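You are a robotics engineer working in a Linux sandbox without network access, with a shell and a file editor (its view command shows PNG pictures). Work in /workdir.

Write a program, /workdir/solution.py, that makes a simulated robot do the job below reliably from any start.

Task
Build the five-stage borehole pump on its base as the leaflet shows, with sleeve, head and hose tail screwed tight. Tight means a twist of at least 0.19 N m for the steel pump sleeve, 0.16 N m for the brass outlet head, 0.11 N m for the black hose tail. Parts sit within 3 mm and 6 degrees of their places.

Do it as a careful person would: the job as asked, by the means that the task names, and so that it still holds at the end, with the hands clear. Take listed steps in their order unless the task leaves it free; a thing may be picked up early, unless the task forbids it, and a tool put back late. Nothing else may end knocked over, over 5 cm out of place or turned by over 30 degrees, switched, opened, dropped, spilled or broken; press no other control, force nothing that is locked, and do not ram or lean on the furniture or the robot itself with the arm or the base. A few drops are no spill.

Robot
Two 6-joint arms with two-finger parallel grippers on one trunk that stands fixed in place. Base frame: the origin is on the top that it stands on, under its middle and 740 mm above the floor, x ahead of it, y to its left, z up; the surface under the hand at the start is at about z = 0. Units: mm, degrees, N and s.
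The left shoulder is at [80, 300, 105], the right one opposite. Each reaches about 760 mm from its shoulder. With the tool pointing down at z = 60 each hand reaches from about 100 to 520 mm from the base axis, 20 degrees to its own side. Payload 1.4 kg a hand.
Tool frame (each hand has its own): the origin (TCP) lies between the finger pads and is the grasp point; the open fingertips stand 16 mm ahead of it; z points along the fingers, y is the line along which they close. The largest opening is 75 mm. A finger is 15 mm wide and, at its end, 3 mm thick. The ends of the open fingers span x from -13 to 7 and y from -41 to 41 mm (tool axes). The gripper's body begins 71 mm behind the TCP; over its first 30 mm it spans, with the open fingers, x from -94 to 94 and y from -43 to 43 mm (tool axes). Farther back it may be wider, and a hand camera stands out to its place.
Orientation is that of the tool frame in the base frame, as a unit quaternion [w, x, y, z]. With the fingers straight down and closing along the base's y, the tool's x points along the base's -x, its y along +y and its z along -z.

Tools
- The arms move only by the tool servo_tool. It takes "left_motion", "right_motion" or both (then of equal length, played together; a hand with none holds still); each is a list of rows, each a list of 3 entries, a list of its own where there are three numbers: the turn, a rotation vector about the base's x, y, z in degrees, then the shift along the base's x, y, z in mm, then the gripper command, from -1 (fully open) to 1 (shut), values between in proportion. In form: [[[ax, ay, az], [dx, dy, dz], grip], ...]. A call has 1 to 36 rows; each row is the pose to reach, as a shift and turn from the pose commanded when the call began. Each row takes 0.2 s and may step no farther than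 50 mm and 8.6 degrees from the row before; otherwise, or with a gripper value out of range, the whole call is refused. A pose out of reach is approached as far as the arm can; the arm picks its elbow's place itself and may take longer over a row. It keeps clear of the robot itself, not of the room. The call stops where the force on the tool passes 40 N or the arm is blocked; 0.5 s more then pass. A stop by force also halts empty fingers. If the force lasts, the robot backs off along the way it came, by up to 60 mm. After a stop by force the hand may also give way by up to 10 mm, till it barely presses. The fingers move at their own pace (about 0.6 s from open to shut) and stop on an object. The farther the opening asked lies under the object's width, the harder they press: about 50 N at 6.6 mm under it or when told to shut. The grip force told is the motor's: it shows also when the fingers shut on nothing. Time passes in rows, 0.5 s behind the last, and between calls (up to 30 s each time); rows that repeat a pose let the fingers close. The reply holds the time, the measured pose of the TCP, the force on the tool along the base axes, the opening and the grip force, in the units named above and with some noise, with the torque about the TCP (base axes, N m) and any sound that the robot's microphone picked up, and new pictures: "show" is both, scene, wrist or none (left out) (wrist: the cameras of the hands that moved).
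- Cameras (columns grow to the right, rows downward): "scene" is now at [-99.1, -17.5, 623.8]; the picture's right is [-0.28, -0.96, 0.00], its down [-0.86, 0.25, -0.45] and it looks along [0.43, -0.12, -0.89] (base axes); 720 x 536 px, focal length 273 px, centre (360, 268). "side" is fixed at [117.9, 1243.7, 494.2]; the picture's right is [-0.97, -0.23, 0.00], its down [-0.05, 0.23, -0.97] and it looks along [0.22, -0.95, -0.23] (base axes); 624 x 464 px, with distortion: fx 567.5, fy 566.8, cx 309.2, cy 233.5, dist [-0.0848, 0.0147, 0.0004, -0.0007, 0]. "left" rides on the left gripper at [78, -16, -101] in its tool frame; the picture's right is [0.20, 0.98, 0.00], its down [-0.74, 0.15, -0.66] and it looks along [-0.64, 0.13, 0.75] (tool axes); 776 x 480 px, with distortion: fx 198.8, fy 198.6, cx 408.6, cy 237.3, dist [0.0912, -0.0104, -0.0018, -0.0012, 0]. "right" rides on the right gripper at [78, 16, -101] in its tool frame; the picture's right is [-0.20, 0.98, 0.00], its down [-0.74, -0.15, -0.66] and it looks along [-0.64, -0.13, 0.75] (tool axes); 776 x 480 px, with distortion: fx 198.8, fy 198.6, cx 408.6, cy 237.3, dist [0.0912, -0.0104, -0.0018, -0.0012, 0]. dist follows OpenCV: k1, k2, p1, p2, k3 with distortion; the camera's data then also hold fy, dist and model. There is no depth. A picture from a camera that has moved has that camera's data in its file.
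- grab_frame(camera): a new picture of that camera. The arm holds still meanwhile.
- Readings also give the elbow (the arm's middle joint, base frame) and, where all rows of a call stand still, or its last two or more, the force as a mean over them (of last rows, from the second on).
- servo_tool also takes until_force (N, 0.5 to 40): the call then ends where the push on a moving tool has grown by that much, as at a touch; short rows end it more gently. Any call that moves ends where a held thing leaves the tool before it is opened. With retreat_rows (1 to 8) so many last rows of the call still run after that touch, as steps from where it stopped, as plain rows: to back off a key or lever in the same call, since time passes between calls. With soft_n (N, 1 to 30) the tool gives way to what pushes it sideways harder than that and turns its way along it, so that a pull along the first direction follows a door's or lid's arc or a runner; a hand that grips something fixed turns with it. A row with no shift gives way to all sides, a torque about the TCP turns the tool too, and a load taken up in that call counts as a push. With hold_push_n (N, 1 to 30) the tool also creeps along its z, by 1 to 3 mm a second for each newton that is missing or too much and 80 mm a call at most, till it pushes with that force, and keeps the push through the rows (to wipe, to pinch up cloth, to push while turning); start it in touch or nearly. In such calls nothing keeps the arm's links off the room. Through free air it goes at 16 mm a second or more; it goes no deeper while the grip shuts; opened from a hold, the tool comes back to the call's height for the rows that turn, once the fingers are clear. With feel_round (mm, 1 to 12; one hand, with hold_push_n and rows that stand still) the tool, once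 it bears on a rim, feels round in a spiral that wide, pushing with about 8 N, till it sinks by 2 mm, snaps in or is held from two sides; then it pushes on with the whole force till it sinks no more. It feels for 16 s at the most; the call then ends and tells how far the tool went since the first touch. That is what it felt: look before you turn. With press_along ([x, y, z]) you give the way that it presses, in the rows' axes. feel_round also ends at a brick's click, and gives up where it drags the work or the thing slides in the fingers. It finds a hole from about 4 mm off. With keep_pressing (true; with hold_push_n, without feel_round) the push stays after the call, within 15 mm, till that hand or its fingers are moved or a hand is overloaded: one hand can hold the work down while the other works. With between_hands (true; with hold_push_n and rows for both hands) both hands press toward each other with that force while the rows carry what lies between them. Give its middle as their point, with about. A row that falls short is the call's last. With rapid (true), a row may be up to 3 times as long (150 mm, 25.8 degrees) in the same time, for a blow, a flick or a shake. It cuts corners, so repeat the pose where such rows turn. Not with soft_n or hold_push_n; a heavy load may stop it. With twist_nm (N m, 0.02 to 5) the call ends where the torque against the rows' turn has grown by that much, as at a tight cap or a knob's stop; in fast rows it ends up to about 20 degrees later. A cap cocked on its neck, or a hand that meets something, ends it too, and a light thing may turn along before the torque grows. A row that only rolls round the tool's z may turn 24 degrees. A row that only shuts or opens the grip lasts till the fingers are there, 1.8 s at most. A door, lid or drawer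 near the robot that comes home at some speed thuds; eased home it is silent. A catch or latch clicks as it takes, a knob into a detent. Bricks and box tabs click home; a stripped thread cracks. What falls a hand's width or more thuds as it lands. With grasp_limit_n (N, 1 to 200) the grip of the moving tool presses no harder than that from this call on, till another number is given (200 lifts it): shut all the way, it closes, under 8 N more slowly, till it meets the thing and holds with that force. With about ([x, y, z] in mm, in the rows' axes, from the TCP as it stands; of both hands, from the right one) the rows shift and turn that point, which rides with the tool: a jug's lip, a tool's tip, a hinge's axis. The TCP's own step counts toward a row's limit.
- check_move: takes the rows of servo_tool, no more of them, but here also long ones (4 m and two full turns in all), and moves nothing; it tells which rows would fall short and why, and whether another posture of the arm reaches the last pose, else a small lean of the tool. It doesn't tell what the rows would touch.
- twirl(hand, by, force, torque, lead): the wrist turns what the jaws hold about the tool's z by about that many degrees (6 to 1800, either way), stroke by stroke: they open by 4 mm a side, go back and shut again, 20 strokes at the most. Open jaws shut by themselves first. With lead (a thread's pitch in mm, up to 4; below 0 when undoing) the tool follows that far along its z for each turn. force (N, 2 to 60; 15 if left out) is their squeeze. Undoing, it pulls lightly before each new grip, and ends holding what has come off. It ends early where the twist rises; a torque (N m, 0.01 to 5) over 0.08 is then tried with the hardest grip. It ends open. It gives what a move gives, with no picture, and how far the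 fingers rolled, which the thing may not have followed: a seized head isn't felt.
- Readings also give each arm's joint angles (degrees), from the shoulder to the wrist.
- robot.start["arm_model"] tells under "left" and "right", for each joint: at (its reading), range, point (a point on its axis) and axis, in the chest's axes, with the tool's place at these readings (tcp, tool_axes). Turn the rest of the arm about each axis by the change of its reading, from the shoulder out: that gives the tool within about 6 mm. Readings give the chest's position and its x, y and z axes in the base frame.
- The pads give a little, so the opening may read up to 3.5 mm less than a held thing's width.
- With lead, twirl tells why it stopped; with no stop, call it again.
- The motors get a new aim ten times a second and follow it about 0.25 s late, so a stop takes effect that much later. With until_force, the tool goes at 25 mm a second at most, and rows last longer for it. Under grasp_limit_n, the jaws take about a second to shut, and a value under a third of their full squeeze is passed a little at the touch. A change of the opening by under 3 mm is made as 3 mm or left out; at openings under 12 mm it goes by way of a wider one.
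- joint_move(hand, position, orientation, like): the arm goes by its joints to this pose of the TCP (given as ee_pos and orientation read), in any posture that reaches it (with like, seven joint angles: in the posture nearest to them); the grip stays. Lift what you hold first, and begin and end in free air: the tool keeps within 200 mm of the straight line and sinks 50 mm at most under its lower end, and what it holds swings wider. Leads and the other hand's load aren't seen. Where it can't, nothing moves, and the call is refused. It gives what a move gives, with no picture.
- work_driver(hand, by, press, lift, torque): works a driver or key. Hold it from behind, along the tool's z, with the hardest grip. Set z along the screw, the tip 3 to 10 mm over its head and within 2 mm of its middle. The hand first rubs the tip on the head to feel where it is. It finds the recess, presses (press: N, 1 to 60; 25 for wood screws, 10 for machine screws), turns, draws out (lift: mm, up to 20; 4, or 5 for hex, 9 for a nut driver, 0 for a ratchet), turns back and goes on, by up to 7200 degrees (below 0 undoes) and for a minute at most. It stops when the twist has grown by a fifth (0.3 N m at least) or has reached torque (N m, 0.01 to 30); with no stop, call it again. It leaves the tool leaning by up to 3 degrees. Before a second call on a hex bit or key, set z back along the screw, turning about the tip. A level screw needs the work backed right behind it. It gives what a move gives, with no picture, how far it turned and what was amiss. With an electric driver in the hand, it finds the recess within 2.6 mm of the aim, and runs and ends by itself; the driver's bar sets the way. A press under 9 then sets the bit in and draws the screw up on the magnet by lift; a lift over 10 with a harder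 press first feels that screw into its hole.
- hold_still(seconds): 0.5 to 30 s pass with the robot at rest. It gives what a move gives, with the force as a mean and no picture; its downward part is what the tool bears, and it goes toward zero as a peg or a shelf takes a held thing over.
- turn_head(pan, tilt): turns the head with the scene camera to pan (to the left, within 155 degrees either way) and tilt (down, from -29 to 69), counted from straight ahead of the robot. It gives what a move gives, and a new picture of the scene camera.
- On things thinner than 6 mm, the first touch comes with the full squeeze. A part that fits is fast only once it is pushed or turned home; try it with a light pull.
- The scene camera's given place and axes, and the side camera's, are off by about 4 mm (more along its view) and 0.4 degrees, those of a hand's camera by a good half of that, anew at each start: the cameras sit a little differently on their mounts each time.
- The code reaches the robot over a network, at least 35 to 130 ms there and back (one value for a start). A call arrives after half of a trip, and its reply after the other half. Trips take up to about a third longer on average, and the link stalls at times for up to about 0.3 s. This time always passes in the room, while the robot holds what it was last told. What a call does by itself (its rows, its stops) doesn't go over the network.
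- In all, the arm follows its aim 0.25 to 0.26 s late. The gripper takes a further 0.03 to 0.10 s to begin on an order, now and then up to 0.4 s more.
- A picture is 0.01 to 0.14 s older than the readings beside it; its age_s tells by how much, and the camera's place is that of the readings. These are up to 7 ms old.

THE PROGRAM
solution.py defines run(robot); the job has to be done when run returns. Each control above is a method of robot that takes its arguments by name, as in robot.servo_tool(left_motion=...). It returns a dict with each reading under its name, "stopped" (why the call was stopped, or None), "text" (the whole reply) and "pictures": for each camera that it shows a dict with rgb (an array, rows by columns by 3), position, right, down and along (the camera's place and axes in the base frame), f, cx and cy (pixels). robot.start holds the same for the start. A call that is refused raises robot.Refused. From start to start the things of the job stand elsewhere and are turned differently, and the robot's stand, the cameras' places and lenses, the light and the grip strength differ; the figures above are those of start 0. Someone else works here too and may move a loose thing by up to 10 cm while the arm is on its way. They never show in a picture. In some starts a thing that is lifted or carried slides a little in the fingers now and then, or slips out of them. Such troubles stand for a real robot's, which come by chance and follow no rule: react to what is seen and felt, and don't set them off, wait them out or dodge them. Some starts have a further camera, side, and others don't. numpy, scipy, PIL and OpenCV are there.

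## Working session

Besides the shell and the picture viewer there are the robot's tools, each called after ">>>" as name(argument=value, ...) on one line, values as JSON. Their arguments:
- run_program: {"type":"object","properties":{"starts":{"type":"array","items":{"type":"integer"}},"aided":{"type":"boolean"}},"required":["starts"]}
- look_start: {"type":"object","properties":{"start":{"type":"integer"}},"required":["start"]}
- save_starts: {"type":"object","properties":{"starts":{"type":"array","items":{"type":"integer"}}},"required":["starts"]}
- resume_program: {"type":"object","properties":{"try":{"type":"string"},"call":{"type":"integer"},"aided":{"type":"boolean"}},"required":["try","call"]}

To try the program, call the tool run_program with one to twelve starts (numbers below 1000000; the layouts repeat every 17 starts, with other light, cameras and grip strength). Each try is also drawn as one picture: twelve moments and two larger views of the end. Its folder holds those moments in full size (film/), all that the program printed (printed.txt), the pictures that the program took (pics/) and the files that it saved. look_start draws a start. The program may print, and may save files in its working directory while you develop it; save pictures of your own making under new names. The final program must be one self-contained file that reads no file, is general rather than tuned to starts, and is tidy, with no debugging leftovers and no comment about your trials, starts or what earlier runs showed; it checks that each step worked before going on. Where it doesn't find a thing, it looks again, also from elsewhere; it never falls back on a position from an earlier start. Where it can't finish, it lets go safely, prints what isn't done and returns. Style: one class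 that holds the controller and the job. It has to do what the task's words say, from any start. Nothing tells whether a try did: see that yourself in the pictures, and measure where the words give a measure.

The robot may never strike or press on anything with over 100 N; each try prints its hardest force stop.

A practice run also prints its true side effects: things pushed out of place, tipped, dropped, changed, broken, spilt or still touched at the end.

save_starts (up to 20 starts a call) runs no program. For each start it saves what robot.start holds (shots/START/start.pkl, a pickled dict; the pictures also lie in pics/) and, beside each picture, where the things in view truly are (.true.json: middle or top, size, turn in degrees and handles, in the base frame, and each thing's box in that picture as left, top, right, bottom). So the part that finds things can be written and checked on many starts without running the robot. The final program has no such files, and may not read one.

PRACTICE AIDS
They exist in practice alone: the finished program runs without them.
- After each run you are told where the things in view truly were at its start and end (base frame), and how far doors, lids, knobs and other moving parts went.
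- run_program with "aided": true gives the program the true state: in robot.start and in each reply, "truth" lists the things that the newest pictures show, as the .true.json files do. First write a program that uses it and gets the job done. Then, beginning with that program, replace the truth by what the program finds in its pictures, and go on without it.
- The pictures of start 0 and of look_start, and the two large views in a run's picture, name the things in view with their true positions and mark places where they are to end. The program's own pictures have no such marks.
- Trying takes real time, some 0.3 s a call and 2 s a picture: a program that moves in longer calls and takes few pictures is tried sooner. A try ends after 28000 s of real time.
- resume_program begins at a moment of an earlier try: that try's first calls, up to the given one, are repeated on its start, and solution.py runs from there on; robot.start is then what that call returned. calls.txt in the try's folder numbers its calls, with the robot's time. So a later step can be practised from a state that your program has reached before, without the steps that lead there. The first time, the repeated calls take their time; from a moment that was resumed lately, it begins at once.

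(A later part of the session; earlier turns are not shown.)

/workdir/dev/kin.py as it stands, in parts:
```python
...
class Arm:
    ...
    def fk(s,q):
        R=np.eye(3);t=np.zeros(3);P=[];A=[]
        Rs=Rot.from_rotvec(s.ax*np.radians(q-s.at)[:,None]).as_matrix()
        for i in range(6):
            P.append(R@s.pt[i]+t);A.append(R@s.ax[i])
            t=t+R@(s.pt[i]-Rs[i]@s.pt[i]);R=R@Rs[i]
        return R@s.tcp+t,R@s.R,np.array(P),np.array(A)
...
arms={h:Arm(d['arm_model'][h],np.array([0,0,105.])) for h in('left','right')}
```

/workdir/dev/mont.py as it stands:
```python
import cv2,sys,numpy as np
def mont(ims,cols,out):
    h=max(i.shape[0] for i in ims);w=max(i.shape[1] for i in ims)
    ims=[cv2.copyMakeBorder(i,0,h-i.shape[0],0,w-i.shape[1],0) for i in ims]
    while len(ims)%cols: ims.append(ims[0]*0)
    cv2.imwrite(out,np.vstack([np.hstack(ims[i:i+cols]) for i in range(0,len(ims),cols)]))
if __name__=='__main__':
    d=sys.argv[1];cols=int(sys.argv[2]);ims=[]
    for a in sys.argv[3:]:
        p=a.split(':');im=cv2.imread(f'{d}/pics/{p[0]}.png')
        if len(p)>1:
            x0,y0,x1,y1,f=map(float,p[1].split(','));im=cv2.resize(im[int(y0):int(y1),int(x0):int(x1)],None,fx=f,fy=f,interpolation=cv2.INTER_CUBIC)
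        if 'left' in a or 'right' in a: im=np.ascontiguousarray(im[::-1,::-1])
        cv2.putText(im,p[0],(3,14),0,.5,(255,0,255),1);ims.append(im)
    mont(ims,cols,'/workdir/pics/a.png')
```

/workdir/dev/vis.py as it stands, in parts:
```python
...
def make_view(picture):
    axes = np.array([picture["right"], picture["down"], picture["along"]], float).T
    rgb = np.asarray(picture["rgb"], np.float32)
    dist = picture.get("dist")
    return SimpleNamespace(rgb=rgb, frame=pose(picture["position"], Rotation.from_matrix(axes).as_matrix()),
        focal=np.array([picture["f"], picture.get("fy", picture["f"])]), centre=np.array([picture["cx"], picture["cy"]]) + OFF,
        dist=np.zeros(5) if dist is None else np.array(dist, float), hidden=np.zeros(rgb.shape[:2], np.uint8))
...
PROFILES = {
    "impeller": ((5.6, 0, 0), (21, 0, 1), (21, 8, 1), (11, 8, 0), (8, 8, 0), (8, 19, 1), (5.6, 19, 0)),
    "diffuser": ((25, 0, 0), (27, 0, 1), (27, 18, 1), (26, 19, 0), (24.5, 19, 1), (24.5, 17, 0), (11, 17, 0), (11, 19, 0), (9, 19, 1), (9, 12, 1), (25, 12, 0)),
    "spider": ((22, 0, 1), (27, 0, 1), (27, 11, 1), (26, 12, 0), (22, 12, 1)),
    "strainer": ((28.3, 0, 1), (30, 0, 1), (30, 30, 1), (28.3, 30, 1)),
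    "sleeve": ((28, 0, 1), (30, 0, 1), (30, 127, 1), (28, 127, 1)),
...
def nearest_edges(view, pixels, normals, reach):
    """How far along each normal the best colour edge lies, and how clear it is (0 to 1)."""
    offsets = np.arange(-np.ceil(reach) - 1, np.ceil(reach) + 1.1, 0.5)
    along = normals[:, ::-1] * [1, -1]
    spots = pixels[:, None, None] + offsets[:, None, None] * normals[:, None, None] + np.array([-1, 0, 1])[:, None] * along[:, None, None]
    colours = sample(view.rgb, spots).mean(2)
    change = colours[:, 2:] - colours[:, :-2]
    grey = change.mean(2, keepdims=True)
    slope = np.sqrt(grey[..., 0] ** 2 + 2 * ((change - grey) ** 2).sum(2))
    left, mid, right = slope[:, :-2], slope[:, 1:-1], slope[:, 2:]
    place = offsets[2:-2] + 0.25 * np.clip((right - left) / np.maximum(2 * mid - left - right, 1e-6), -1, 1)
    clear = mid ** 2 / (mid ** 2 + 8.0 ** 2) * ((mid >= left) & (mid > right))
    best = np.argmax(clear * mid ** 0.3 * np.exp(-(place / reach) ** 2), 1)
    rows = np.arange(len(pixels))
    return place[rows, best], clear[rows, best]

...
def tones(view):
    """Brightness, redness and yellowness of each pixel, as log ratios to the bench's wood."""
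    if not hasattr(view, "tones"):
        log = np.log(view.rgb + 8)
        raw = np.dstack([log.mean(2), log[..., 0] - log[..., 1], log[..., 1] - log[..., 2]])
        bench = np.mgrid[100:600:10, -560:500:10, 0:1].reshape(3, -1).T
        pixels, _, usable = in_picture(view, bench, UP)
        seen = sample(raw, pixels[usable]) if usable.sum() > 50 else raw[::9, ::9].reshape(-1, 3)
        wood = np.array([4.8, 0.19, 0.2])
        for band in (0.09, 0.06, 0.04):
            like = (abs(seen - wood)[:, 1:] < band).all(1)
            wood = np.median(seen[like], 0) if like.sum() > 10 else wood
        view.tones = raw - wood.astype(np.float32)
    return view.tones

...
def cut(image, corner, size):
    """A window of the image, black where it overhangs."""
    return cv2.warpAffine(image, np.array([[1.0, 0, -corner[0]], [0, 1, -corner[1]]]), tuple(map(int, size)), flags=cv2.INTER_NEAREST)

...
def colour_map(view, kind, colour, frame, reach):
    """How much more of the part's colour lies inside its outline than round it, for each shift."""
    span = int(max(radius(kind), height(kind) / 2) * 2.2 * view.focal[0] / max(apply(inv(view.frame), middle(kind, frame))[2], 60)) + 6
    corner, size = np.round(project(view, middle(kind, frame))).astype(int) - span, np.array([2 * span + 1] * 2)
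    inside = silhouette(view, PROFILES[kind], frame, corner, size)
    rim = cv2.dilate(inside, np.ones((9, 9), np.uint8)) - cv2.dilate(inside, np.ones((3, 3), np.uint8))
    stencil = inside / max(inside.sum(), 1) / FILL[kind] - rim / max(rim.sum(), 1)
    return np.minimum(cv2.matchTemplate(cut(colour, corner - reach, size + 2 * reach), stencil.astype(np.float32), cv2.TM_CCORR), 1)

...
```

```bash
mkdir -p /workdir/dev/src; cd /workdir/dev/src; cat > a_geometry.py <<'E'
"""Builds the five-stage borehole pump with two arms, by model-based vision and gentle pushes."""
from functools import lru_cache
from types import SimpleNamespace

import cv2
import numpy as np
from scipy.optimize import least_squares
from scipy.spatial.transform import Rotation

# ---------------------------------------------------------------- frames (mm, degrees)

UP = np.array([0.0, 0.0, 1.0])
inv = np.linalg.inv
norm = np.linalg.norm


def unit(vector):
    return vector / np.maximum(norm(vector, axis=-1, keepdims=True), 1e-9)


def rot(degrees):
    return cv2.Rodrigues(np.radians(np.asarray(degrees, float)))[0]


def rotvec(matrix):
    return np.degrees(Rotation.from_matrix(matrix[:3, :3]).as_rotvec())


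def pose(place=(0, 0, 0), axes=np.eye(3)):
    frame = np.eye(4)
    frame[:3, :3], frame[:3, 3] = axes, place
    return frame


def spun(degrees):
    return pose(axes=rot(UP * degrees))


def apply(frame, points):
    return np.asarray(points) @ frame[:3, :3].T + frame[:3, 3]


def nudged(frame, step):
    return pose(frame[:3, 3] + step[:3], rot(step[3:]) @ frame[:3, :3])


def offset(frame, start):
    """The shift and turn that nudge start onto frame."""
    return np.r_[frame[:3, 3] - start[:3, 3], rotvec(frame[:3, :3] @ start[:3, :3].T)]


def bearing(vector):
    return np.degrees(np.arctan2(vector[1], vector[0]))


def heading(degrees):
    return rot(UP * degrees)[:, 0]


def leaning(pitch):
    """Tool axes with the fingers down, tipped toward x by pitch."""
    return rot([0, -pitch, 0]) @ np.diag([-1.0, 1, -1])


def box(xs, ys, zs):
    return np.array([(x, y, z) for x in xs for y in ys for z in zs], float)


# ---------------------------------------------------------------- the parts

# Sections of the turned parts: radius, height, and whether that corner shows as an edge.
PROFILES = {
    "base": ((0, 7.6, 0), (40, 7.6, 0), (40, 21.5, 0), (32, 21.6, 1), (32, 30.9, 1), (26, 30.9, 0),
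             (26, 57.7, 0), (26.6, 57.7, 1), (26.6, 68.5, 0), (26.5, 70.4, 1), (0, 70.4, 0)),
    "shaft": ((0, 0, 0), (5.6, 0, 0), (5.6, 92.6, 0), (3.95, 94.6, 0), (3.95, 106.9, 1), (0, 106.9, 0)),
    "strainer": ((28.3, 0, 1), (30, 0, 1), (30, 30, 1), (28.3, 30, 1)),
    "impeller": ((5.6, 0, 0), (21, 0, 1), (21, 8, 1), (11, 8, 0), (8, 8, 0), (8, 19, 1), (5.6, 19, 0)),
    "diffuser": ((25, 0, 0), (27, 0, 1), (27, 18, 1), (26, 19, 0), (24.5, 19, 1), (24.5, 17, 0),
                 (11, 17, 0), (11, 19, 0), (9, 19, 1), (9, 12, 1), (25, 12, 0)),
    "spider": ((22, 0, 1), (27, 0, 1), (27, 11, 1), (26, 12, 0), (22, 12, 1)),
    "sleeve": ((28, 0, 1), (30, 0, 1), (30, 127, 1), (28, 127, 1)),
    "head": ((8, 0, 0), (27.5, 0, 1), (27.5, 8, 0), (30, 8, 1), (30, 18, 1), (20, 28, 1), (16, 28, 0),
             (16, 38, 1), (14, 38, 1), (14, 28, 0), (8, 28, 0)),
    "valve": ((0, 0, 0), (13, 0, 1), (13, 4, 1), (5, 6, 0), (5, 26, 1), (0, 26, 0)),
    "tail": ((16, 0, 0), (20.5, 0, 1), (20.5, 13, 1), (11, 17, 0), (11, 38, 0), (9.5, 46, 1), (7, 46, 1),
             (7, 10, 0), (16, 10, 0)),
}

# Brightness, redness and yellowness against the bench's wood: lowest, highest, share of the outline.
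COLOURS = {
    "strainer": ((-1.0, -0.15, -0.18), (0.4, -0.03, -0.05), 0.7),
    "impeller": ((-2, 0.27, 0.3), (1, 0.8, 2.2), 0.8),
    "diffuser": ((-0.8, -0.25, -0.29), (0.25, -0.13, -0.17), 0.75),
    "spider": ((0.2, -0.2, -0.2), (1, -0.07, -0.06), 0.45),
    "sleeve": ((-0.7, -0.19, -0.21), (0.9, -0.04, -0.05), 0.8),
    "head": ((-1.1, -0.1, 0.2), (0.8, 0.22, 1.2), 0.75),
    "valve": ((-1.2, 0.55, -0.12), (0.3, 1.4, 0.25), 0.7),
    "tail": ((-1.8, -0.2, -0.25), (-0.55, -0.04, -0.08), 0.75),
    "wood": ((-0.6, -0.04, -0.04), (0.35, 0.04, 0.04), 1),
}

SHAFT_FOOT = 70.4
SHAFT_TOP = 177.3
BARE_BASE = (("base", 0), ("shaft", SHAFT_FOOT))


def height(kind):
    return max(z for _, z, _ in PROFILES[kind])


def radius(kind):
    return max(r for r, _, _ in PROFILES[kind])


def middle(kind, frame):
    return apply(frame, UP * height(kind) / 2)


def resting(kind, spot, lie):
    """A part's frame on the bench. lie is "up", "down", or the bearing of its axis when on its side."""
    if lie == "up":
        return pose((*spot[:2], 0))
    if lie == "down":
        return pose((*spot[:2], height(kind)), rot([180, 0, 0]))
    return pose((*spot[:2], radius(kind)), rot(UP * lie) @ rot([0, 90, 0])) @ pose(-UP * height(kind) / 2)


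def rims(kind, frame):
    turn = np.linspace(0, 2 * np.pi, 24, endpoint=False)
    return apply(frame, [np.c_[r * np.cos(turn), r * np.sin(turn), 0 * turn + z] for r, z, _ in PROFILES[kind]])


@lru_cache(None)
def section(kind):
    """The part's section as a mask of 0.1 mm cells, a little shrunk."""
    corners = np.array(PROFILES[kind])[:, :2]
    grid = np.zeros((int(height(kind) * 10) + 41, int(radius(kind) * 10) + 21), np.uint8)
    cv2.fillPoly(grid, [np.round(corners * 10 + [0, 20]).astype(np.int32)], 1)
    return cv2.erode(grid, np.ones((5, 5), np.uint8))


def covered(kind, points, eye):
    """Which of the points the part hides from the eye, all in the part's frame."""
    grid = section(kind)
    ray = unit(eye - points)
    half = np.array([grid.shape[1], grid.shape[1], grid.shape[0] / 2]) / 10
    slabs = (np.array([-half, half])[:, None] + UP * (half[2] - 2) - points) / np.where(abs(ray) < 1e-6, 1e-6, ray)
    near = np.maximum(slabs.min(0).max(1), 0)
    far = np.minimum(slabs.max(0).min(1), norm(eye - points, axis=1))
    steps = (near[:, None] + (far - near)[:, None] * np.linspace(0, 1, 80) ** 1.3).astype(np.float32)
    x, y, z = (10 * points.T).astype(np.float32)[..., None] + steps * (10 * ray.T).astype(np.float32)[..., None]
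    return cv2.remap(grid, np.sqrt(x * x + y * y), z + 20, cv2.INTER_NEAREST).any(1) & (far > near)


def strokes(corners, spacing):
    """Points along a polyline, each followed by its tangent."""
    corners, rows = np.array(corners, float), []
    for first, last in zip(corners, corners[1:]):
        count = max(1, int(norm(last - first) / spacing))
        share = (np.arange(count)[:, None] + 0.5) / count
        rows.append(np.c_[first + share * (last - first), unit(last - first) + 0 * share])
    return np.vstack(rows)


def circle(centre, size, spacing, start=0.0):
    turn = start + np.linspace(0, 2 * np.pi, max(8, int(2 * np.pi * size / spacing)), endpoint=False)
    out = np.c_[np.cos(turn), np.sin(turn), 0 * turn]
    return np.c_[centre + size * out, np.cross(UP, out)]


def outline(kind, eye, spacing):
    """Points and tangents of a part's rims and flanks, as seen from the eye."""
    profile, rows = PROFILES[kind], []
    toward, away = np.arctan2(eye[1], eye[0]), max(np.hypot(eye[0], eye[1]), 1e-6)
    for (r, z, shows), (r2, z2, _) in zip(profile, profile[1:]):
        grazing = (r + (r2 - r) * (eye[2] - z) / (z2 - z)) / away if z2 - z > 2.5 and r > 0 else 2
        for side in (-1, 1) if abs(grazing) < 1 else ():
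            out = heading(np.degrees(toward + side * np.arccos(grazing)))
            rows.append(strokes([out * r + UP * z, out * r2 + UP * z2], spacing))
    rows += [circle(UP * z, r, spacing, toward) for r, z, shows in profile if shows]
    if kind == "base":
        rows += plate_outline(eye, spacing)
    return np.vstack(rows)


def plate_outline(eye, spacing):
    """The base's square plate with its label and four washers."""
    label = [(-52, 37.2, 7.5), (-44.5, 37.2, 7.5), (-44.5, -37.2, 7.5), (-52, -37.2, 7.5)]
    rows = [strokes(label + label[:1], spacing)]
    square = np.array([(1, 1, 0), (-1, 1, 0), (-1, -1, 0), (1, -1, 0)])
    for first, last in zip(square, np.roll(square, -1, 0)):
        level = UP * (0 if (first + last) @ eye / 2 > 57.5 else 7.5)
        rows.append(strokes([first * 57.5 + level, last * 57.5 + level], spacing))
        centre = first * 48 + UP * 8
        washer = circle(centre, 7.05, spacing)
        rows.append(washer[(washer[:, :2] - centre[:2]) @ unit((eye - centre)[:2]) > -2])
    return rows


def shape(shown, hiding=()):
    """An edge model of parts on one axis, each given as (kind, height of its foot)."""
    return SimpleNamespace(shown=tuple(shown), hiding=tuple(shown) + tuple(hiding), fixed=None)


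def lone(kind):
    return shape([(kind, 0)])


def edges(model, view, frame):
    """The model's visible edge points and their tangents, in its own frame."""
    if model.fixed is not None:
        return model.fixed
    eye = apply(inv(frame), view.frame[:3, 3])
    spacing = 2 * norm(eye) / view.focal[0]
    rows = np.vstack([outline(kind, eye - UP * z, spacing) + [0, 0, z, 0, 0, 0] for kind, z in model.shown])
    seen = np.ones(len(rows), bool)
    for kind, z in model.hiding:
        seen &= ~covered(kind, rows[:, :3] - UP * z, eye - UP * z)
    return rows[seen]


E
cat > b_vision.py <<'E'
# ---------------------------------------------------------------- pictures


def make_view(picture, frame=None):
    if frame is None:
        axes = np.array([picture["right"], picture["down"], picture["along"]], float).T
        frame = pose(picture["position"], Rotation.from_matrix(axes).as_matrix())
    rgb = np.asarray(picture["rgb"], np.float32)
    dist = picture.get("dist")
    return SimpleNamespace(rgb=rgb, frame=frame, hidden=np.zeros(rgb.shape[:2], np.uint8), tones=None, field=None,
                           focal=np.array([picture["f"], picture.get("fy") or picture["f"]]),
                           centre=np.array([picture["cx"], picture["cy"]]),
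                           dist=np.zeros(5) if dist is None else np.array(dist, float))


def project(view, points):
    local = (np.asarray(points, float) - view.frame[:3, 3]) @ view.frame[:3, :3]
    depth = np.maximum(local[..., 2], 1.0)
    x, y = local[..., 0] / depth, local[..., 1] / depth
    k1, k2, p1, p2, k3 = view.dist
    r2 = np.minimum(x * x + y * y, 6.0)
    gain = 1 + r2 * (k1 + r2 * (k2 + r2 * k3)) + np.clip(2 * (p1 * y + p2 * x), -0.05, 0.05)
    return np.stack([x * gain + p2 * r2, y * gain + p1 * r2], -1) * view.focal + view.centre


def rays(view, pixels):
    matrix = np.array([[view.focal[0], 0, view.centre[0]], [0, view.focal[1], view.centre[1]], [0, 0, 1]])
    flat = cv2.undistortPointsIter(np.asarray(pixels, float).reshape(-1, 1, 2), matrix, view.dist, None, None,
                                   (cv2.TERM_CRITERIA_COUNT, 20, 0))[:, 0]
    return (np.c_[flat, np.ones(len(flat))] @ view.frame[:3, :3].T).reshape(np.shape(pixels)[:-1] + (3,))


def on_level(view, pixels, level):
    ray = rays(view, pixels)
    return view.frame[:3, 3] + ray * (level - view.frame[2, 3]) / np.minimum(ray[..., 2:], -1e-3)


def sample(image, pixels):
    flat = np.asarray(pixels, np.float32).reshape(len(pixels), -1, 2)
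    values = cv2.remap(image, flat, None, cv2.INTER_CUBIC, borderMode=cv2.BORDER_REPLICATE)
    return values.reshape(np.shape(pixels)[:-1] + image.shape[2:])


def cut(image, corner, size):
    """A window of the image, black where it overhangs."""
    shift = np.array([[1.0, 0, -corner[0]], [0, 1, -corner[1]]])
    return cv2.warpAffine(image, shift, tuple(map(int, size)), flags=cv2.INTER_NEAREST)


def visible(view, pixels):
    rows, columns = view.hidden.shape
    cells = np.clip(np.round(pixels).astype(int), 0, [columns - 1, rows - 1])
    inside = (pixels > 4).all(-1) & (pixels < [columns - 5, rows - 5]).all(-1)
    return inside & (view.hidden[cells[..., 1], cells[..., 0]] == 0)


def paint(mask, view, points, margin=0, corner=(0, 0)):
    """Fills the picture of the points' convex hull, and margin pixels round it."""
    points = points[apply(inv(view.frame), points)[:, 2] > 5]
    if len(points) > 2:
        hull = cv2.convexHull(np.round(np.clip(project(view, points) - corner, -9999, 9999)).astype(np.int32))
        cv2.fillConvexPoly(mask, hull, 1)
        if margin:
            cv2.polylines(mask, [hull], True, 1, 2 * margin)


def paint_part(mask, view, kind, frame, margin=0, corner=(0, 0)):
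    rings = rims(kind, frame)
    for pair in zip(rings, rings[1:]):
        paint(mask, view, np.vstack(pair), margin, corner)


def tones(view):
    """Brightness, redness and yellowness of each pixel, as log ratios to the bench's wood."""
    if view.tones is None:
        log = np.log(view.rgb + 8)
        raw = np.dstack([log.mean(2), log[..., 0] - log[..., 1], log[..., 1] - log[..., 2]])
        pixels = project(view, np.mgrid[100:600:10, -560:500:10, 0:1].reshape(3, -1).T)
        pixels = pixels[visible(view, pixels)]
        seen = sample(raw, pixels) if len(pixels) > 50 else raw[::9, ::9].reshape(-1, 3)
        wood = np.array([4.8, 0.19, 0.2])
        for band in (0.09, 0.06, 0.04):
            like = (abs(seen - wood)[:, 1:] < band).all(1)
            wood = np.median(seen[like], 0) if like.sum() > 10 else wood
        view.tones = raw - wood.astype(np.float32)
    return view.tones


def coloured(view, kind):
    low, high = np.array(COLOURS[kind][:2], np.float32)
    beyond = np.maximum(np.maximum(low - tones(view), tones(view) - high), 0) / np.float32([0.1, 0.02, 0.02])
    return np.exp(-(beyond ** 2).sum(2))


def direction_code(double):
    return np.stack([double.real, double.imag, (double ** 2).real, (double ** 2).imag], -1).astype(np.float32) / 2 ** 0.5


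def edge_field(view):
    """The picture's thin edges, each with its direction coded in four channels."""
    if view.field is None:
        image = cv2.GaussianBlur(tones(view) * np.float32([1, 1.5, 1.5]), (0, 0), 0.6)
        dx, dy = (cv2.Scharr(image, -1, *order, scale=1 / 32) for order in ((1, 0), (0, 1)))
        double = (dx * dx - dy * dy).sum(2) + 2j * (dx * dy).sum(2)
        power = abs(double) + 1e-9
        rows, columns = np.indices(power.shape, np.float32)
        across = np.sqrt(double / power).astype(np.complex64)
        beside = np.maximum(*(cv2.remap(power, columns + side * across.real, rows + side * across.imag, cv2.INTER_LINEAR)
                              for side in (-1, 1)))
        strength = power / (power + 0.035 ** 2) * np.minimum(power / (beside + 1e-9), 1) ** 2 * (view.hidden == 0)
        view.field = cv2.GaussianBlur(direction_code(double / power) * strength[..., None], (0, 0), 0.6)
    return view.field


# ---------------------------------------------------------------- fitting models to pictures


def in_picture(view, rows, frame):
    """Of the edge points that the view shows: places, pixels and normals."""
    points = apply(frame, rows[:, :3])
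    pixels = project(view, points)
    along = unit(project(view, points + 0.05 * rows[:, 3:] @ frame[:3, :3].T) - pixels)
    shown = visible(view, pixels)
    return points[shown], pixels[shown], along[shown][:, ::-1] * [1, -1]


def nearest_edges(view, pixels, normals, reach):
    """How far along each normal the best colour edge lies, and how clear it is (0 to 1)."""
    offsets = np.arange(-np.ceil(reach) - 1, np.ceil(reach) + 1.1, 0.5)
    along = normals[:, ::-1] * [1, -1]
    spots = (pixels[:, None, None] + offsets[:, None, None] * normals[:, None, None]
             + np.array([-1, 0, 1])[:, None] * along[:, None, None])
    colours = sample(view.rgb, spots).mean(2)
    change = colours[:, 2:] - colours[:, :-2]
    grey = change.mean(2, keepdims=True)
    slope = np.sqrt(grey[..., 0] ** 2 + 2 * ((change - grey) ** 2).sum(2))
    left, mid, right = slope[:, :-2], slope[:, 1:-1], slope[:, 2:]
    place = offsets[2:-2] + 0.25 * np.clip((right - left) / np.maximum(2 * mid - left - right, 1e-6), -1, 1)
    clear = mid ** 2 / (mid ** 2 + 8.0 ** 2) * ((mid >= left) & (mid > right))
    best = np.argmax(clear * mid ** 0.3 * np.exp(-(place / reach) ** 2), 1)
    index = np.arange(len(pixels))
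    return place[index, best], clear[index, best]


def fit(view, model, frame, prior, slack, reaches=(2.5, 2, 1.5, 1.5)):
    """Moves a model's frame till its edges lie on the picture's. slack: its likely offset from prior, per axis."""
    stiff = np.diag(1 / np.array(slack, float) ** 2)
    for k, reach in enumerate(reaches):
        if k % 2 == 0:
            rows = edges(model, view, frame)
        points, pixels, normals = in_picture(view, rows, frame)
        if len(points) < 8:
            return SimpleNamespace(frame=prior, score=0.0, weight=stiff, loose=np.eye(6))
        gap, clear = nearest_edges(view, pixels, normals, reach)
        pull = ((project(view, points + 0.01 * np.eye(3)[:, None]) - pixels) * normals).sum(2).T / 0.01
        slopes = np.c_[pull, np.radians(np.cross(points - frame[:3, 3], pull))]
        drift, step = offset(frame, prior), np.zeros(6)
        for width in (1.0, 0.7, 0.5, 0.5):
            trust = 2 * clear / (1 + ((gap - slopes @ step) / (width * reach)) ** 2) ** 2
            weight = slopes.T @ (trust[:, None] * slopes) + stiff
            step = np.linalg.solve(weight, slopes.T @ (trust * gap) - stiff @ drift)
        frame = nudged(frame, step)
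    score = np.sum(clear * np.exp(-((gap - slopes @ step) / 0.8) ** 2)) / max(len(gap), 0.3 * len(rows))
    loose = np.linalg.cholesky(inv(slopes.T @ slopes / len(gap) + 2 * stiff))
    return SimpleNamespace(frame=frame, score=score, weight=weight, loose=loose)


def match_map(view, model, frame, reach):
    """How well the model's edges match for each shift in the picture, up to reach pixels."""
    rows = edges(model, view, frame)
    _, pixels, normals = in_picture(view, rows, frame)
    if len(pixels) < 8:
        return np.zeros((2 * reach + 1, 2 * reach + 1), np.float32)
    cells = np.round(pixels).astype(int)
    corner, size = cells.min(0), np.ptp(cells, axis=0) + 1
    stencil = np.zeros((size[1], size[0], 4), np.float32)
    np.add.at(stencil, tuple((cells - corner).T[::-1]), direction_code((normals @ [1, 1j]) ** 2))
    window = cut(edge_field(view), corner - reach, size + 2 * reach)
    return cv2.matchTemplate(window, stencil, cv2.TM_CCORR) / max(len(pixels), 0.6 * len(rows))


def find(view, model, prior, slack, turns=(np.zeros(3),), tries=4):
    """Searches round the prior frame for a model and fits the best matches."""
    anchor = edges(model, view, prior)[:, :3].mean(0)
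    eye, sight = view.frame[:3, 3], apply(prior, anchor) - view.frame[:3, 3]
    far, spread = norm(sight), 2.5 * max(slack[:3])
    reach = int(spread / far * view.focal[0] * 1.2) + 2
    depths = 0 if slack[2] < 1 else min(int(spread / far / 0.025), 5)
    trials = []
    for turn in turns:
        for depth in np.arange(-depths, depths + 1) * 0.025:
            trial = pose(sight * depth) @ nudged(prior, np.r_[0, 0, 0, turn])
            _, score, _, place = cv2.minMaxLoc(match_map(view, model, trial, reach))
            spot = apply(trial, anchor)
            ray = unit(rays(view, project(view, spot) + place - reach))
            length = (spot - eye)[2] / ray[2] if slack[2] < 1 else norm(spot - eye)
            trials.append((score, pose(eye + ray * length - spot) @ trial))
    trials.sort(key=lambda trial: -trial[0])

    def merit(found):
        return found.score - 0.004 * np.sum((offset(found.frame, prior) / slack) ** 2)

    best = max((fit(view, model, frame, prior, slack) for _, frame in trials[:3] + [(0, prior)]), key=merit)
    chance = np.random.default_rng(0)
    for _ in range(tries):  # parallel edges can trap a fit, so start again a few pixels off
        start = nudged(best.frame, best.loose @ chance.normal(size=6) * chance.uniform(0.5, 1.3))
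        best = max(best, fit(view, model, start, prior, slack, (4, 3, 2, 1.5, 1.5)), key=merit)
    return best


def find_base(view):
    """The pump's base in a scene picture, or None."""
    brass = cv2.blur(coloured(view, "head"), (7, 7)) > 0.5
    _, _, stats, centres = cv2.connectedComponentsWithStats(brass.astype(np.uint8))
    spots = [on_level(view, centre, 55) * [1, 1, 0] for centre in centres[1:][stats[1:, 4] > 40]]
    yaws = UP * np.arange(-20, 21, 5)[:, None]
    found = [find(view, shape(BARE_BASE), pose(spot), [12, 12, 0.1, 0.1, 0.1, 10], yaws)
             for spot in spots if 150 < spot[0] < 560 and abs(spot[1]) < 450]
    best = max(found, key=lambda result: result.score, default=None)
    return best.frame if best and best.score > 0.4 else None


def colour_map(view, kind, colour, frame, reach):
    """How much more of the part's colour lies inside its outline than round it, for each shift."""
    pixels = np.clip(project(view, rims(kind, frame).reshape(-1, 3)), -100, 900)
    corner, size = pixels.min(0).astype(int) - 6, np.ptp(pixels, axis=0).astype(int) + 14
    inside = np.zeros(size[::-1], np.uint8)
    paint_part(inside, view, kind, frame, corner=corner)
    rim = cv2.dilate(inside, np.ones((9, 9), np.uint8)) - cv2.dilate(inside, np.ones((3, 3), np.uint8))
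    stencil = inside / max(inside.sum(), 1) / COLOURS[kind][2] - rim / max(rim.sum(), 1)
    window = cut(colour, corner - reach, size + 2 * reach)
    return np.minimum(cv2.matchTemplate(window, stencil.astype(np.float32), cv2.TM_CCORR), 1)


def spot_parts(view, kind, lies, region):
    """Likely parts of this kind on the bench, within a region of the picture."""
    colour = coloured(view, kind) * (view.hidden == 0)
    size = int(1.2 * radius(kind) * view.focal[0] / view.frame[2, 3]) | 1
    share = cv2.blur(colour, (size, size)) * region
    found = []
    for _ in range(14):
        _, most, _, pixel = cv2.minMaxLoc(share)
        if most < 0.4 * COLOURS[kind][2]:
            break
        cv2.circle(share, pixel, size + 1, 0, -1)
        reach, trials = int(size * max(1, height(kind) / radius(kind) / 2)) + 2, []
        for lie in lies:
            level = middle(kind, resting(kind, (0, 0), lie))[2]
            frame = resting(kind, on_level(view, pixel, level), lie)
            scores = colour_map(view, kind, colour, frame, reach) + 1.5 * match_map(view, lone(kind), frame, reach)
            _, score, _, place = cv2.minMaxLoc(scores)
            frame = resting(kind, on_level(view, np.add(pixel, place) - reach, level), lie)
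            trials.append(SimpleNamespace(kind=kind, frame=frame, lie=lie, score=score))
        found.append(max(trials, key=lambda trial: trial.score))
    return found


E
cat > c_arm.py <<'E'
# ---------------------------------------------------------------- the arms

FRICTION_LAG = np.array([0.38, 1.2, 1.15, 1.17, 0.85, 0.72])  # degrees that each joint trails its command
PARKED = np.array([-15.0, -45, 100, 55, 90, 0])
PAD = np.array([1.0, 0, 8])  # where the pads take hold, in the tool frame
FULL_OPENING = 75.0

# A finger's outline as the hand's camera sees it: x, thickness, z.
FINGER_EDGE = np.array([(-30.7, 0.6, -16), (-15.2, -0.2, 2.1), (-3.9, -0.2, 14.2), (5.9, 0, 14.7),
                        (6.9, 2.3, 14.3), (7.05, 7.1, -12.8), (7.2, 12.05, -25.3)])
FINGER_KNEE = np.vstack([box([7.2], [0, 7.2], [-13]), box([-31], [0, 7.2], [-16])])
FINGER_BLOCKS = (np.vstack([box([7, -4], [0, 2.5], [14.7]), box([-15], [0], [2]), FINGER_KNEE]),
                 np.vstack([FINGER_KNEE, box([7.5, -45], [0, 24], [-50]), box([7.5, -94], [0, 24], [-62])]))
BODY_BLOCKS = (box([-94, -48, -2], [-68, -23, 23, 68], [-62, -100]), box([-74, -14], [-30, 30], [-100, -150, -200]))


def make_arm(name, start):
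    model = start["arm_model"][name]
    chest = pose(start["chest position"], Rotation.from_matrix(np.transpose(start["chest axes"])).as_matrix())
    real = norm(model["axis"], axis=1) > 0.5
    tool = pose(model["tcp"], Rotation.from_matrix(np.transpose(model["tool_axes"])).as_matrix())
    arm = SimpleNamespace(name=name, real=real, zero=np.array(model["at"])[real], tool=chest @ tool,
                          limits=np.array(model["range"])[real], points=apply(chest, np.array(model["point"])[real]),
                          axes=unit(np.array(model["axis"])[real]) @ chest[:3, :3].T,
                          offsets=np.zeros(6), shift=np.zeros(3), sights=[],
                          sag=np.zeros(6), empty_sag=np.zeros(6), grip=-1.0, held=None)
    read_arm(arm, start)
    arm.aim = arm.joints.copy()
    arm.mount = inv(chain(arm, arm.joints)[0]) @ make_view(start["pictures"][name]).frame
    return arm


def read_arm(arm, reply):
    """Takes the joint angles from the tool's pose, which is told more finely than they are."""
    angles = np.array(reply[arm.name + "_joint angles"])[arm.real]
    axes = Rotation.from_quat(np.roll(reply[arm.name + "_orientation"], -1)).as_matrix()
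    exact = solve(arm, pose(reply[arm.name + "_ee_pos"], axes), angles)
    arm.joints = angles if exact is None or abs(exact - angles).max() > 1 else exact
    arm.opening = reply[arm.name + "_opening"]


def chain(arm, joints):
    """The tool's frame, and each joint's place and axis, by the arm's own model."""
    frame, places, axes = np.eye(4), [], []
    for point, axis, turn in zip(arm.points, arm.axes, joints - arm.zero):
        places.append(frame[:3, :3] @ point + frame[:3, 3])
        axes.append(frame[:3, :3] @ axis)
        turned = rot(axis * turn)
        frame = frame @ pose(point - turned @ point, turned)
    return frame @ arm.tool, np.array(places), np.array(axes)


def solve(arm, target, joints):
    for _ in range(20):
        tool, places, axes = chain(arm, joints)
        error = np.r_[target[:3, 3] - tool[:3, 3], 200 * cv2.Rodrigues(target[:3, :3] @ tool[:3, :3].T)[0][:, 0]]
        if norm(error) < 0.03:
            return joints
        slopes = np.c_[np.cross(axes, tool[:3, 3] - places), 200 * axes].T
        step = np.degrees(np.linalg.solve(slopes.T @ slopes + 25 * np.eye(6), slopes.T @ error))
        joints = joints + step * min(1, 30 / abs(step).max())
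    return None


def tool_at(arm, joints=None):
    """Where the tool truly is at these readings."""
    return pose(arm.shift) @ chain(arm, (arm.joints if joints is None else joints) + arm.offsets)[0]


def joints_for(arm, target, near=None, margin=4.0):
    """The readings at which the tool is truly at the target, or None if it is out of reach."""
    if near is None:
        wrist = apply(target, (-44, 0, -166)) - arm.points[0]
        if not 60 < norm(wrist[:2]) < 600:
            return None
        near = np.array([bearing(wrist) * np.sign(arm.axes[0][2]), 10, 100, 30, 90, 0])
    joints = solve(arm, pose(-arm.shift) @ target, near + arm.offsets)
    if joints is None:
        return None
    joints = joints - arm.offsets
    inside = (joints > arm.limits[:, 0] + margin).all() and (joints < arm.limits[:, 1] - margin).all()
    return joints if inside and joints[2] > 20 + margin else None


def calibrate(arm):
    """Fits the joints' offsets to where the hand's camera was found to be."""
    def misfit(guess):
        arm.offsets, arm.shift = guess[:6], np.r_[guess[6:], 0]
        errors = [root @ offset(seen, tool_at(arm, joints) @ arm.mount @ anchor)
                  for joints, anchor, seen, root in arm.sights]
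        return np.r_[np.concatenate(errors), guess / [1.5, 1.5, 1.5, 4, 4, 4, 6, 6]]

    misfit(least_squares(misfit, np.r_[arm.offsets, arm.shift[:2]], loss="soft_l1", f_scale=2).x)


def hand_blocks(arm, opening):
    """Convex blocks that make up the hand, in the tool frame; the camera and its stalk come last."""
    fingers = [block * [1, side, 1] + [0, side * opening / 2, 0] for block in FINGER_BLOCKS for side in (-1, 1)]
    camera = apply(arm.mount, box([-14, 14], [-14, 14], [-32, 4]))
    stalk = np.vstack([apply(arm.mount, box([-6, 6], [-6, 6], [-20])), box([-20], [-8, 8], [-135, -115])])
    return fingers + list(BODY_BLOCKS) + [camera, stalk]


def link_blocks(arm):
    """Blocks round the arm's foot and links, in the base frame."""
    places = chain(arm, arm.joints + arm.offsets)[1] + arm.shift
    ball = 48 * unit(box([-1, 0, 1], [-1, 0, 1], [-1, 0, 1]))
    foot = places[0] * [1, 1, 0]
    links = [np.vstack([first + ball, last + ball]) for first, last in zip(places, places[1:])]
    return links + [foot + box([-42, 42], [-105, 105], [0, 20])]


def filled(block):
    """The block's corners and points between them."""
    return np.vstack([block[:, None] * share + block * (1 - share) for share in (0, 0.25, 0.5)]).reshape(-1, 3)


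@lru_cache(None)
def sparse(corners):
    points = filled(np.reshape(corners, (-1, 3)))
    return np.vstack([np.reshape(corners, (-1, 3)), points[np.unique(points // 22, axis=0, return_index=True)[1]]])


def hand_points(arm, opening):
    return np.vstack([sparse(tuple(block.ravel())) for block in hand_blocks(arm, round(opening))])


def clearance(points, posts):
    """The least gap between the points and upright posts, given as x, y, radius, top."""
    beside = norm(points[:, None, :2] - posts[:, :2], axis=2) - posts[:, 2]
    above = points[:, 2:] - posts[:, 3]
    return np.where((beside > 0) & (above > 0), np.hypot(beside, above), np.maximum(beside, above)).min()


E
```

```text
(no output)
```

```bash
cd /workdir/dev; export OMP_NUM_THREADS=1; cat > t20.py <<'E'
import pickle,glob,numpy as np
from kin import *
np.set_printoptions(precision=2,suppress=True,linewidth=220)
for f in sorted(glob.glob('/workdir/runs/007*/fr.pkl')):
    L=pickle.load(open(f,'rb'))
    for i,h in enumerate(arms):
        X=[];Y=[]
        for l in L:
            q=l[2][i];p,R,P,A=arms[h].fk(q);w=np.array(l[4][i])
            Y.append(np.cross(A,p-P)@w[:3]/1000+A@w[3:]);X.append(np.radians(l[1][-1]-q))
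        X=np.array(X);Y=np.array(Y)
        c=[np.polyfit(X[:,j],Y[:,j],1) for j in range(6)]
        print(h,np.array(c)[:,0],np.array([np.std(Y[:,j]-np.polyval(c[j],X[:,j])) for j in range(6)]),Y.std(0))
E
python3 t20.py
```

```text
left [ -3.93   9.47 -28.93  13.13  -0.2   -1.98] [0.21 0.24 0.21 0.19 0.09 0.04] [0.21 0.28 0.45 0.31 0.09 0.04]
right [-15.78   7.86 -29.42  16.15   1.34  -1.78] [0.15 0.21 0.22 0.2  0.07 0.03] [0.17 0.24 0.45 0.32 0.07 0.03]
left [ -0.77   6.01 -31.54  16.87  -0.75  -1.35] [0.21 0.21 0.21 0.22 0.09 0.03] [0.21 0.23 0.46 0.35 0.09 0.03]
right [ -2.6    9.23 -33.05  18.51   0.04  -1.56] [0.14 0.23 0.25 0.24 0.06 0.03] [0.14 0.28 0.56 0.41 0.06 0.03]
left [ -8.93  10.2  -33.19  16.02  -0.27  -2.26] [0.22 0.25 0.31 0.26 0.09 0.03] [0.23 0.3  0.55 0.38 0.09 0.04]
right [-14.35  12.21 -34.46  16.15   0.76  -2.65] [0.2  0.21 0.24 0.22 0.09 0.02] [0.21 0.28 0.52 0.35 0.09 0.03]
left [-18.52   9.88 -29.42  13.87   1.2   -1.49] [0.17 0.23 0.23 0.2  0.08 0.02] [0.19 0.28 0.48 0.32 0.08 0.03]
right [ -8.96  13.1  -34.07  18.16   0.51  -1.41] [0.22 0.21 0.26 0.27 0.09 0.03] [0.22 0.3  0.57 0.4  0.09 0.03]
```

```bash
cd /workdir/dev/src; cat > d_job.py <<'E'
# ---------------------------------------------------------------- the job

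# How each part is held: the pads' height on it, its width there, and the tool's pitches, best first.
GRIPS = {
    "strainer": (24, 60, (42, 36, 50)),
    "impeller": (19, 16, (36, 44, 52)),
    "diffuser": (13.5, 54, (36, 44, 50)),
    "spider": (11.5, 54, (36, 44, 50)),
    "sleeve": (75, 60, (60, 70, 80, 90, 100)),
    "head": (14, 60, (42, 36, 50)),
    "valve": (22, 10, (40, 34, 48)),
    "tail": (30, 22, (44, 36, 52)),
}
STAGE = 19.0
STEPS = ([("strainer", 31.0)]
         + [(kind, SHAFT_FOOT + STAGE * k) for k in range(5) for kind in ("impeller", "diffuser")]
         + [("spider", SHAFT_FOOT + 5 * STAGE), ("sleeve", 61.0), ("head", 180.0), ("valve", 208.0), ("tail", 208.0)])
SWING = {"impeller": 32, "sleeve": 30, "head": 30, "tail": 30}  # least turn each way that fitting a part needs
DETOURS = np.array([(0, 0, 0, 0, 0, 0), (0, -7, 0, 0, 0, 0), (0, -15, 0, 0, 0, 0), (0, -25, 20, 0, 0, 0),
                    (0, -28, 0, 0, 0, 0), (0, -45, 25, 0, 0, 0)], float)


def hold(kind, pitch):
    """The tool's frame in the frame of the part that it holds."""
    return pose(UP * GRIPS[kind][0] - leaning(pitch) @ PAD, leaning(pitch))


def jaws(opening):
    return float(np.clip(1 - 2 * opening / FULL_OPENING, -1, 1))


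def approach_opening(kind):
    return min(GRIPS[kind][1] + 20, FULL_OPENING)


def footprint(part):
    """Upright posts that enclose a loose part."""
    kind = part.kind
    if part.lie in ("up", "down"):
        return [(*part.frame[:2, 3], radius(kind) + 2, height(kind))]
    spots = apply(part.frame, UP * np.linspace(0, height(kind), 2 + int(height(kind) / 30))[:, None])
    return [(*spot[:2], radius(kind) + 2, 2 * radius(kind)) for spot in spots]


class PumpBuilder:
    def __init__(self, robot):
        self.robot = robot
        self.arms = [make_arm(name, robot.start) for name in ("left", "right")]
        self.reply = robot.start
        self.base = None
        self.built = list(BARE_BASE)
        self.parts = []
        self.furniture = []

    # ------------------------------------------------------------ moving

    def call(self, tool, **arguments):
        self.reply = getattr(self.robot, tool)(**arguments)
        for arm in self.arms:
            read_arm(arm, self.reply)
        return self.reply

    def play(self, commands, **options):
        """Sends each arm its list of joint commands as tool rows. False if the robot stopped early."""
        count = max(len(rows) for _, rows in commands)
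        tracks = [np.array([arm.aim] + rows + rows[-1:] * (count - len(rows))) for arm, rows in commands]
        parts = np.ones(count, int)
        for (arm, _), track in zip(commands, tracks):
            tools = [chain(arm, joints)[0] for joints in track]
            steps = np.array([offset(last, first) for first, last in zip(tools, tools[1:])])
            need = np.maximum(norm(steps[:, :3], axis=1) / 45, norm(steps[:, 3:], axis=1) / 7.8)
            parts = np.maximum(parts, np.ceil(need).astype(int))
        tracks = [[first + (last - first) * k / n for first, last, n in zip(track, track[1:], parts) for k in range(1, n + 1)]
                  for track in tracks]
        for first in range(0, parts.sum(), 36):
            motions = {}
            for (arm, _), track in zip(commands, tracks):
                start, rows = chain(arm, arm.aim)[0], track[first:first + 36]
                steps = [offset(chain(arm, joints)[0], start) for joints in rows]
                motions[arm.name + "_motion"] = [[step[3:].tolist(), step[:3].tolist(), arm.grip] for step in steps]
                arm.aim = rows[-1]
            if self.call("servo_tool", **motions, **options)["stopped"]:
                for arm, _ in commands:
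                    arm.aim = arm.joints + arm.sag
                return False
        return True

    def drive(self, paths, pace=32.0, free=True):
        """Moves arms through joint waypoints, leading each joint by its friction. pace: mm a row."""
        commands, leads = [], []
        for arm, path in paths:
            rows, last, reached, lead = [], arm.joints, arm.joints, np.zeros(6)
            for goal in path:
                moves = abs(goal - reached) > 0.1
                lead = np.where(moves, FRICTION_LAG * np.sign(goal - reached), lead)
                reached = np.where(moves, goal, reached)
                step = offset(chain(arm, goal)[0], chain(arm, last)[0])
                count = int(max(norm(step[:3]), 5 * norm(step[3:]), 4 * abs(goal - last).max()) / pace) + 1
                shares = list(np.arange(1, count + 1) / count)
                if goal is path[-1] and pace > 12:
                    shares.insert(-1, 1 - 0.3 / count)
                rows += [last + (goal - last) * share + lead + arm.sag for share in shares]
                last = goal
            commands.append((arm, rows + rows[-1:]))
            leads.append(lead)
        done = self.play(commands)
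        for (arm, _), lead in zip(paths, leads) if free and done else ():
            miss = (arm.aim - arm.sag - lead - arm.joints) * (lead != 0)
            arm.sag = arm.sag + miss - 0.6 * np.clip(miss, -0.3, 0.3)
        return done

    def straight(self, arm, targets):
        """Joint waypoints that take the tool along straight lines through the targets, or None."""
        path, last, joints = [], tool_at(arm), arm.joints
        for target in targets:
            step = offset(target, last)
            count = int(max(norm(step[:3]) / 25, norm(step[3:]) / 8)) + 1
            for k in range(1, count + 1):
                joints = joints_for(arm, nudged(last, step * k / count), joints, margin=1.5)
                if joints is None:
                    return None
                path.append(joints)
            last = target
        return path

    def glide(self, arm, *targets, pace=16.0, free=True):
        path = self.straight(arm, targets)
        return path is not None and self.drive([(arm, path)], pace, free)

    def set_jaws(self, arm, opening):
        arm.grip = jaws(opening)
        self.play([(arm, [arm.aim] * 3)])

    def posts(self, without=None):
        """Everything that stands on the bench, as upright posts."""
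        posts = [(*arm.points[0][:2], 62, 165) for arm in self.arms] + self.furniture
        if self.base is not None:
            spot = self.base[:2, 3]
            posts += [(*spot, 78, 12), (*spot, 41, 32)] + [(*spot, radius(kind) + 1, z + height(kind)) for kind, z in self.built[1:]]
            posts.append((*spot, 33, SHAFT_FOOT))
        return np.array(posts + [post for part in self.parts if part is not without for post in footprint(part)])

    def body(self, arm, joints, opening):
        """Points on the hand, on what it holds and on the forearm."""
        tool, places, _ = chain(arm, joints + arm.offsets)
        points = [apply(tool, hand_points(arm, opening))]
        points += [place + 45 * np.vstack([np.eye(3), -np.eye(3)]) for place in (places[2:4].mean(0), *places[3:5])]
        if arm.held:
            points.append(rims(arm.held.kind, tool @ arm.held.frame)[:, ::3].reshape(-1, 3))
        return np.vstack(points) + arm.shift

    def room(self, arm, joints, posts, opening=None):
        points = self.body(arm, joints, arm.opening if opening is None else opening)
        return min(clearance(points, posts), points[:, 2].min() + 10)

    def route(self, arm, goal):
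        """The shortest of a few ways to the goal that keeps clear of everything."""
        posts, start = self.posts(), arm.joints
        enough = min(22, self.room(arm, start, posts) - 1, self.room(arm, goal, posts) - 1)
        ways = [[start, start + out, goal + back, goal] for out in DETOURS for back in DETOURS]
        ways = [np.clip(way, arm.limits[:, 0] + 1, arm.limits[:, 1] - 1) for way in ways]
        best = (-np.inf, None)
        for way in sorted(ways, key=lambda way: norm(np.diff(way, axis=0), axis=1).sum()):
            least = np.inf
            for first, last in zip(way, way[1:]):
                for joints in np.linspace(first, last, int(abs(last - first).max() / 3) + 2)[1:]:
                    least = min(least, self.room(arm, joints, posts))
                    if least <= best[0]:
                        break
            if least > best[0]:
                best = (least, [last for first, last in zip(way, way[1:]) if abs(last - first).max() > 0] or [goal])
            if least >= enough:
                break
        return best[1]

    def travel(self, *goals):
        return self.drive([(arm, self.route(arm, goal)) for arm, goal in goals])

    def park(self, *arms):
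        away = [(arm, PARKED) for arm in arms or self.arms if abs(arm.joints - PARKED).max() > 4]
        if away:
            self.travel(*away)

    # ------------------------------------------------------------ looking

    def look(self, arm=None):
        """A new picture of a hand's camera or the scene's, with the robot masked out."""
        name = arm.name if arm else "scene"
        picture = self.robot.grab_frame(camera=name)["pictures"][name]
        view = make_view(picture, tool_at(arm) @ arm.mount if arm else None)
        for other in self.arms:
            blocks = [apply(tool_at(other), filled(block)) for block in hand_blocks(other, other.opening)]
            for block in blocks[:-2] if other is arm else blocks + link_blocks(other):
                paint(view.hidden, view, block, 2)
        return view

    def find_fingers(self, arm):
        """Corrects the camera's mount by where it sees the fingers."""
        view = self.look(arm)
        view.frame, view.hidden = arm.mount, 0 * view.hidden
        sides = [strokes(FINGER_EDGE * [1, side, 1] + [0, side * arm.opening / 2, 0], 1.2) for side in (-1, 1)]
        found = find(view, SimpleNamespace(fixed=np.vstack(sides)), np.eye(4), [2.5, 2.5, 2.5, 0.05, 0.05, 0.05])
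        if found.score > 0.5:
            arm.mount = inv(found.frame) @ arm.mount

    def facing(self, arm):
        return bearing(self.base[:3, 3] - arm.points[0])

    def learn_arm(self, arm):
        """Looks at the base from several poses, to find how far the arm's joints are off their readings."""
        looks = [(150, 170, 30, 0), (80, 130, 42, -35), (80, 130, 42, 35), (200, 75, 30, 0), (70, 110, 55, 0),
                 (75, 195, 32, 0), (170, 200, 30, 25), (170, 200, 30, -25), (110, 200, 35, 0)]
        for back, level, pitch, swing in looks:
            if len(arm.sights) >= 6:
                break
            toward = self.facing(arm) + swing
            spot = self.base[:3, 3] - back * heading(toward) + UP * level
            options = [joints_for(arm, pose(spot, rot(UP * toward) @ leaning(pitch + more))) for more in (0, 8, 16)]
            enough = 20 if arm.sights else 45
            options = [joints for joints in options if joints is not None and self.room(arm, joints, self.posts()) > enough]
            if not options:
                continue
            self.travel((arm, options[0]))
            view = self.look(arm)
            for part in self.parts:
                paint_part(view.hidden, view, part.kind, part.frame)
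            anchor = self.base @ pose(UP * 50)
            model = shape([(kind, z - 50) for kind, z in BARE_BASE])
            if len(arm.sights) < 2:
                tilts = box([-5, 0, 5], [-5, 0, 5], [-5, 0, 5])
                found = find(view, model, anchor, [18, 18, 18, 5, 5, 5], tilts, 12)
            else:
                found = find(view, model, anchor, [6, 6, 6, 2, 2, 2], tries=8)
            if found.score > 0.42:
                spread = inv(found.weight) + np.diag([1, 1, 1, 0.3, 0.3, 0.3]) ** 2
                arm.sights.append((arm.joints, inv(view.frame) @ found.frame, anchor, np.linalg.cholesky(inv(spread)).T))
                calibrate(arm)
        self.park(arm)

    def survey(self, view=None):
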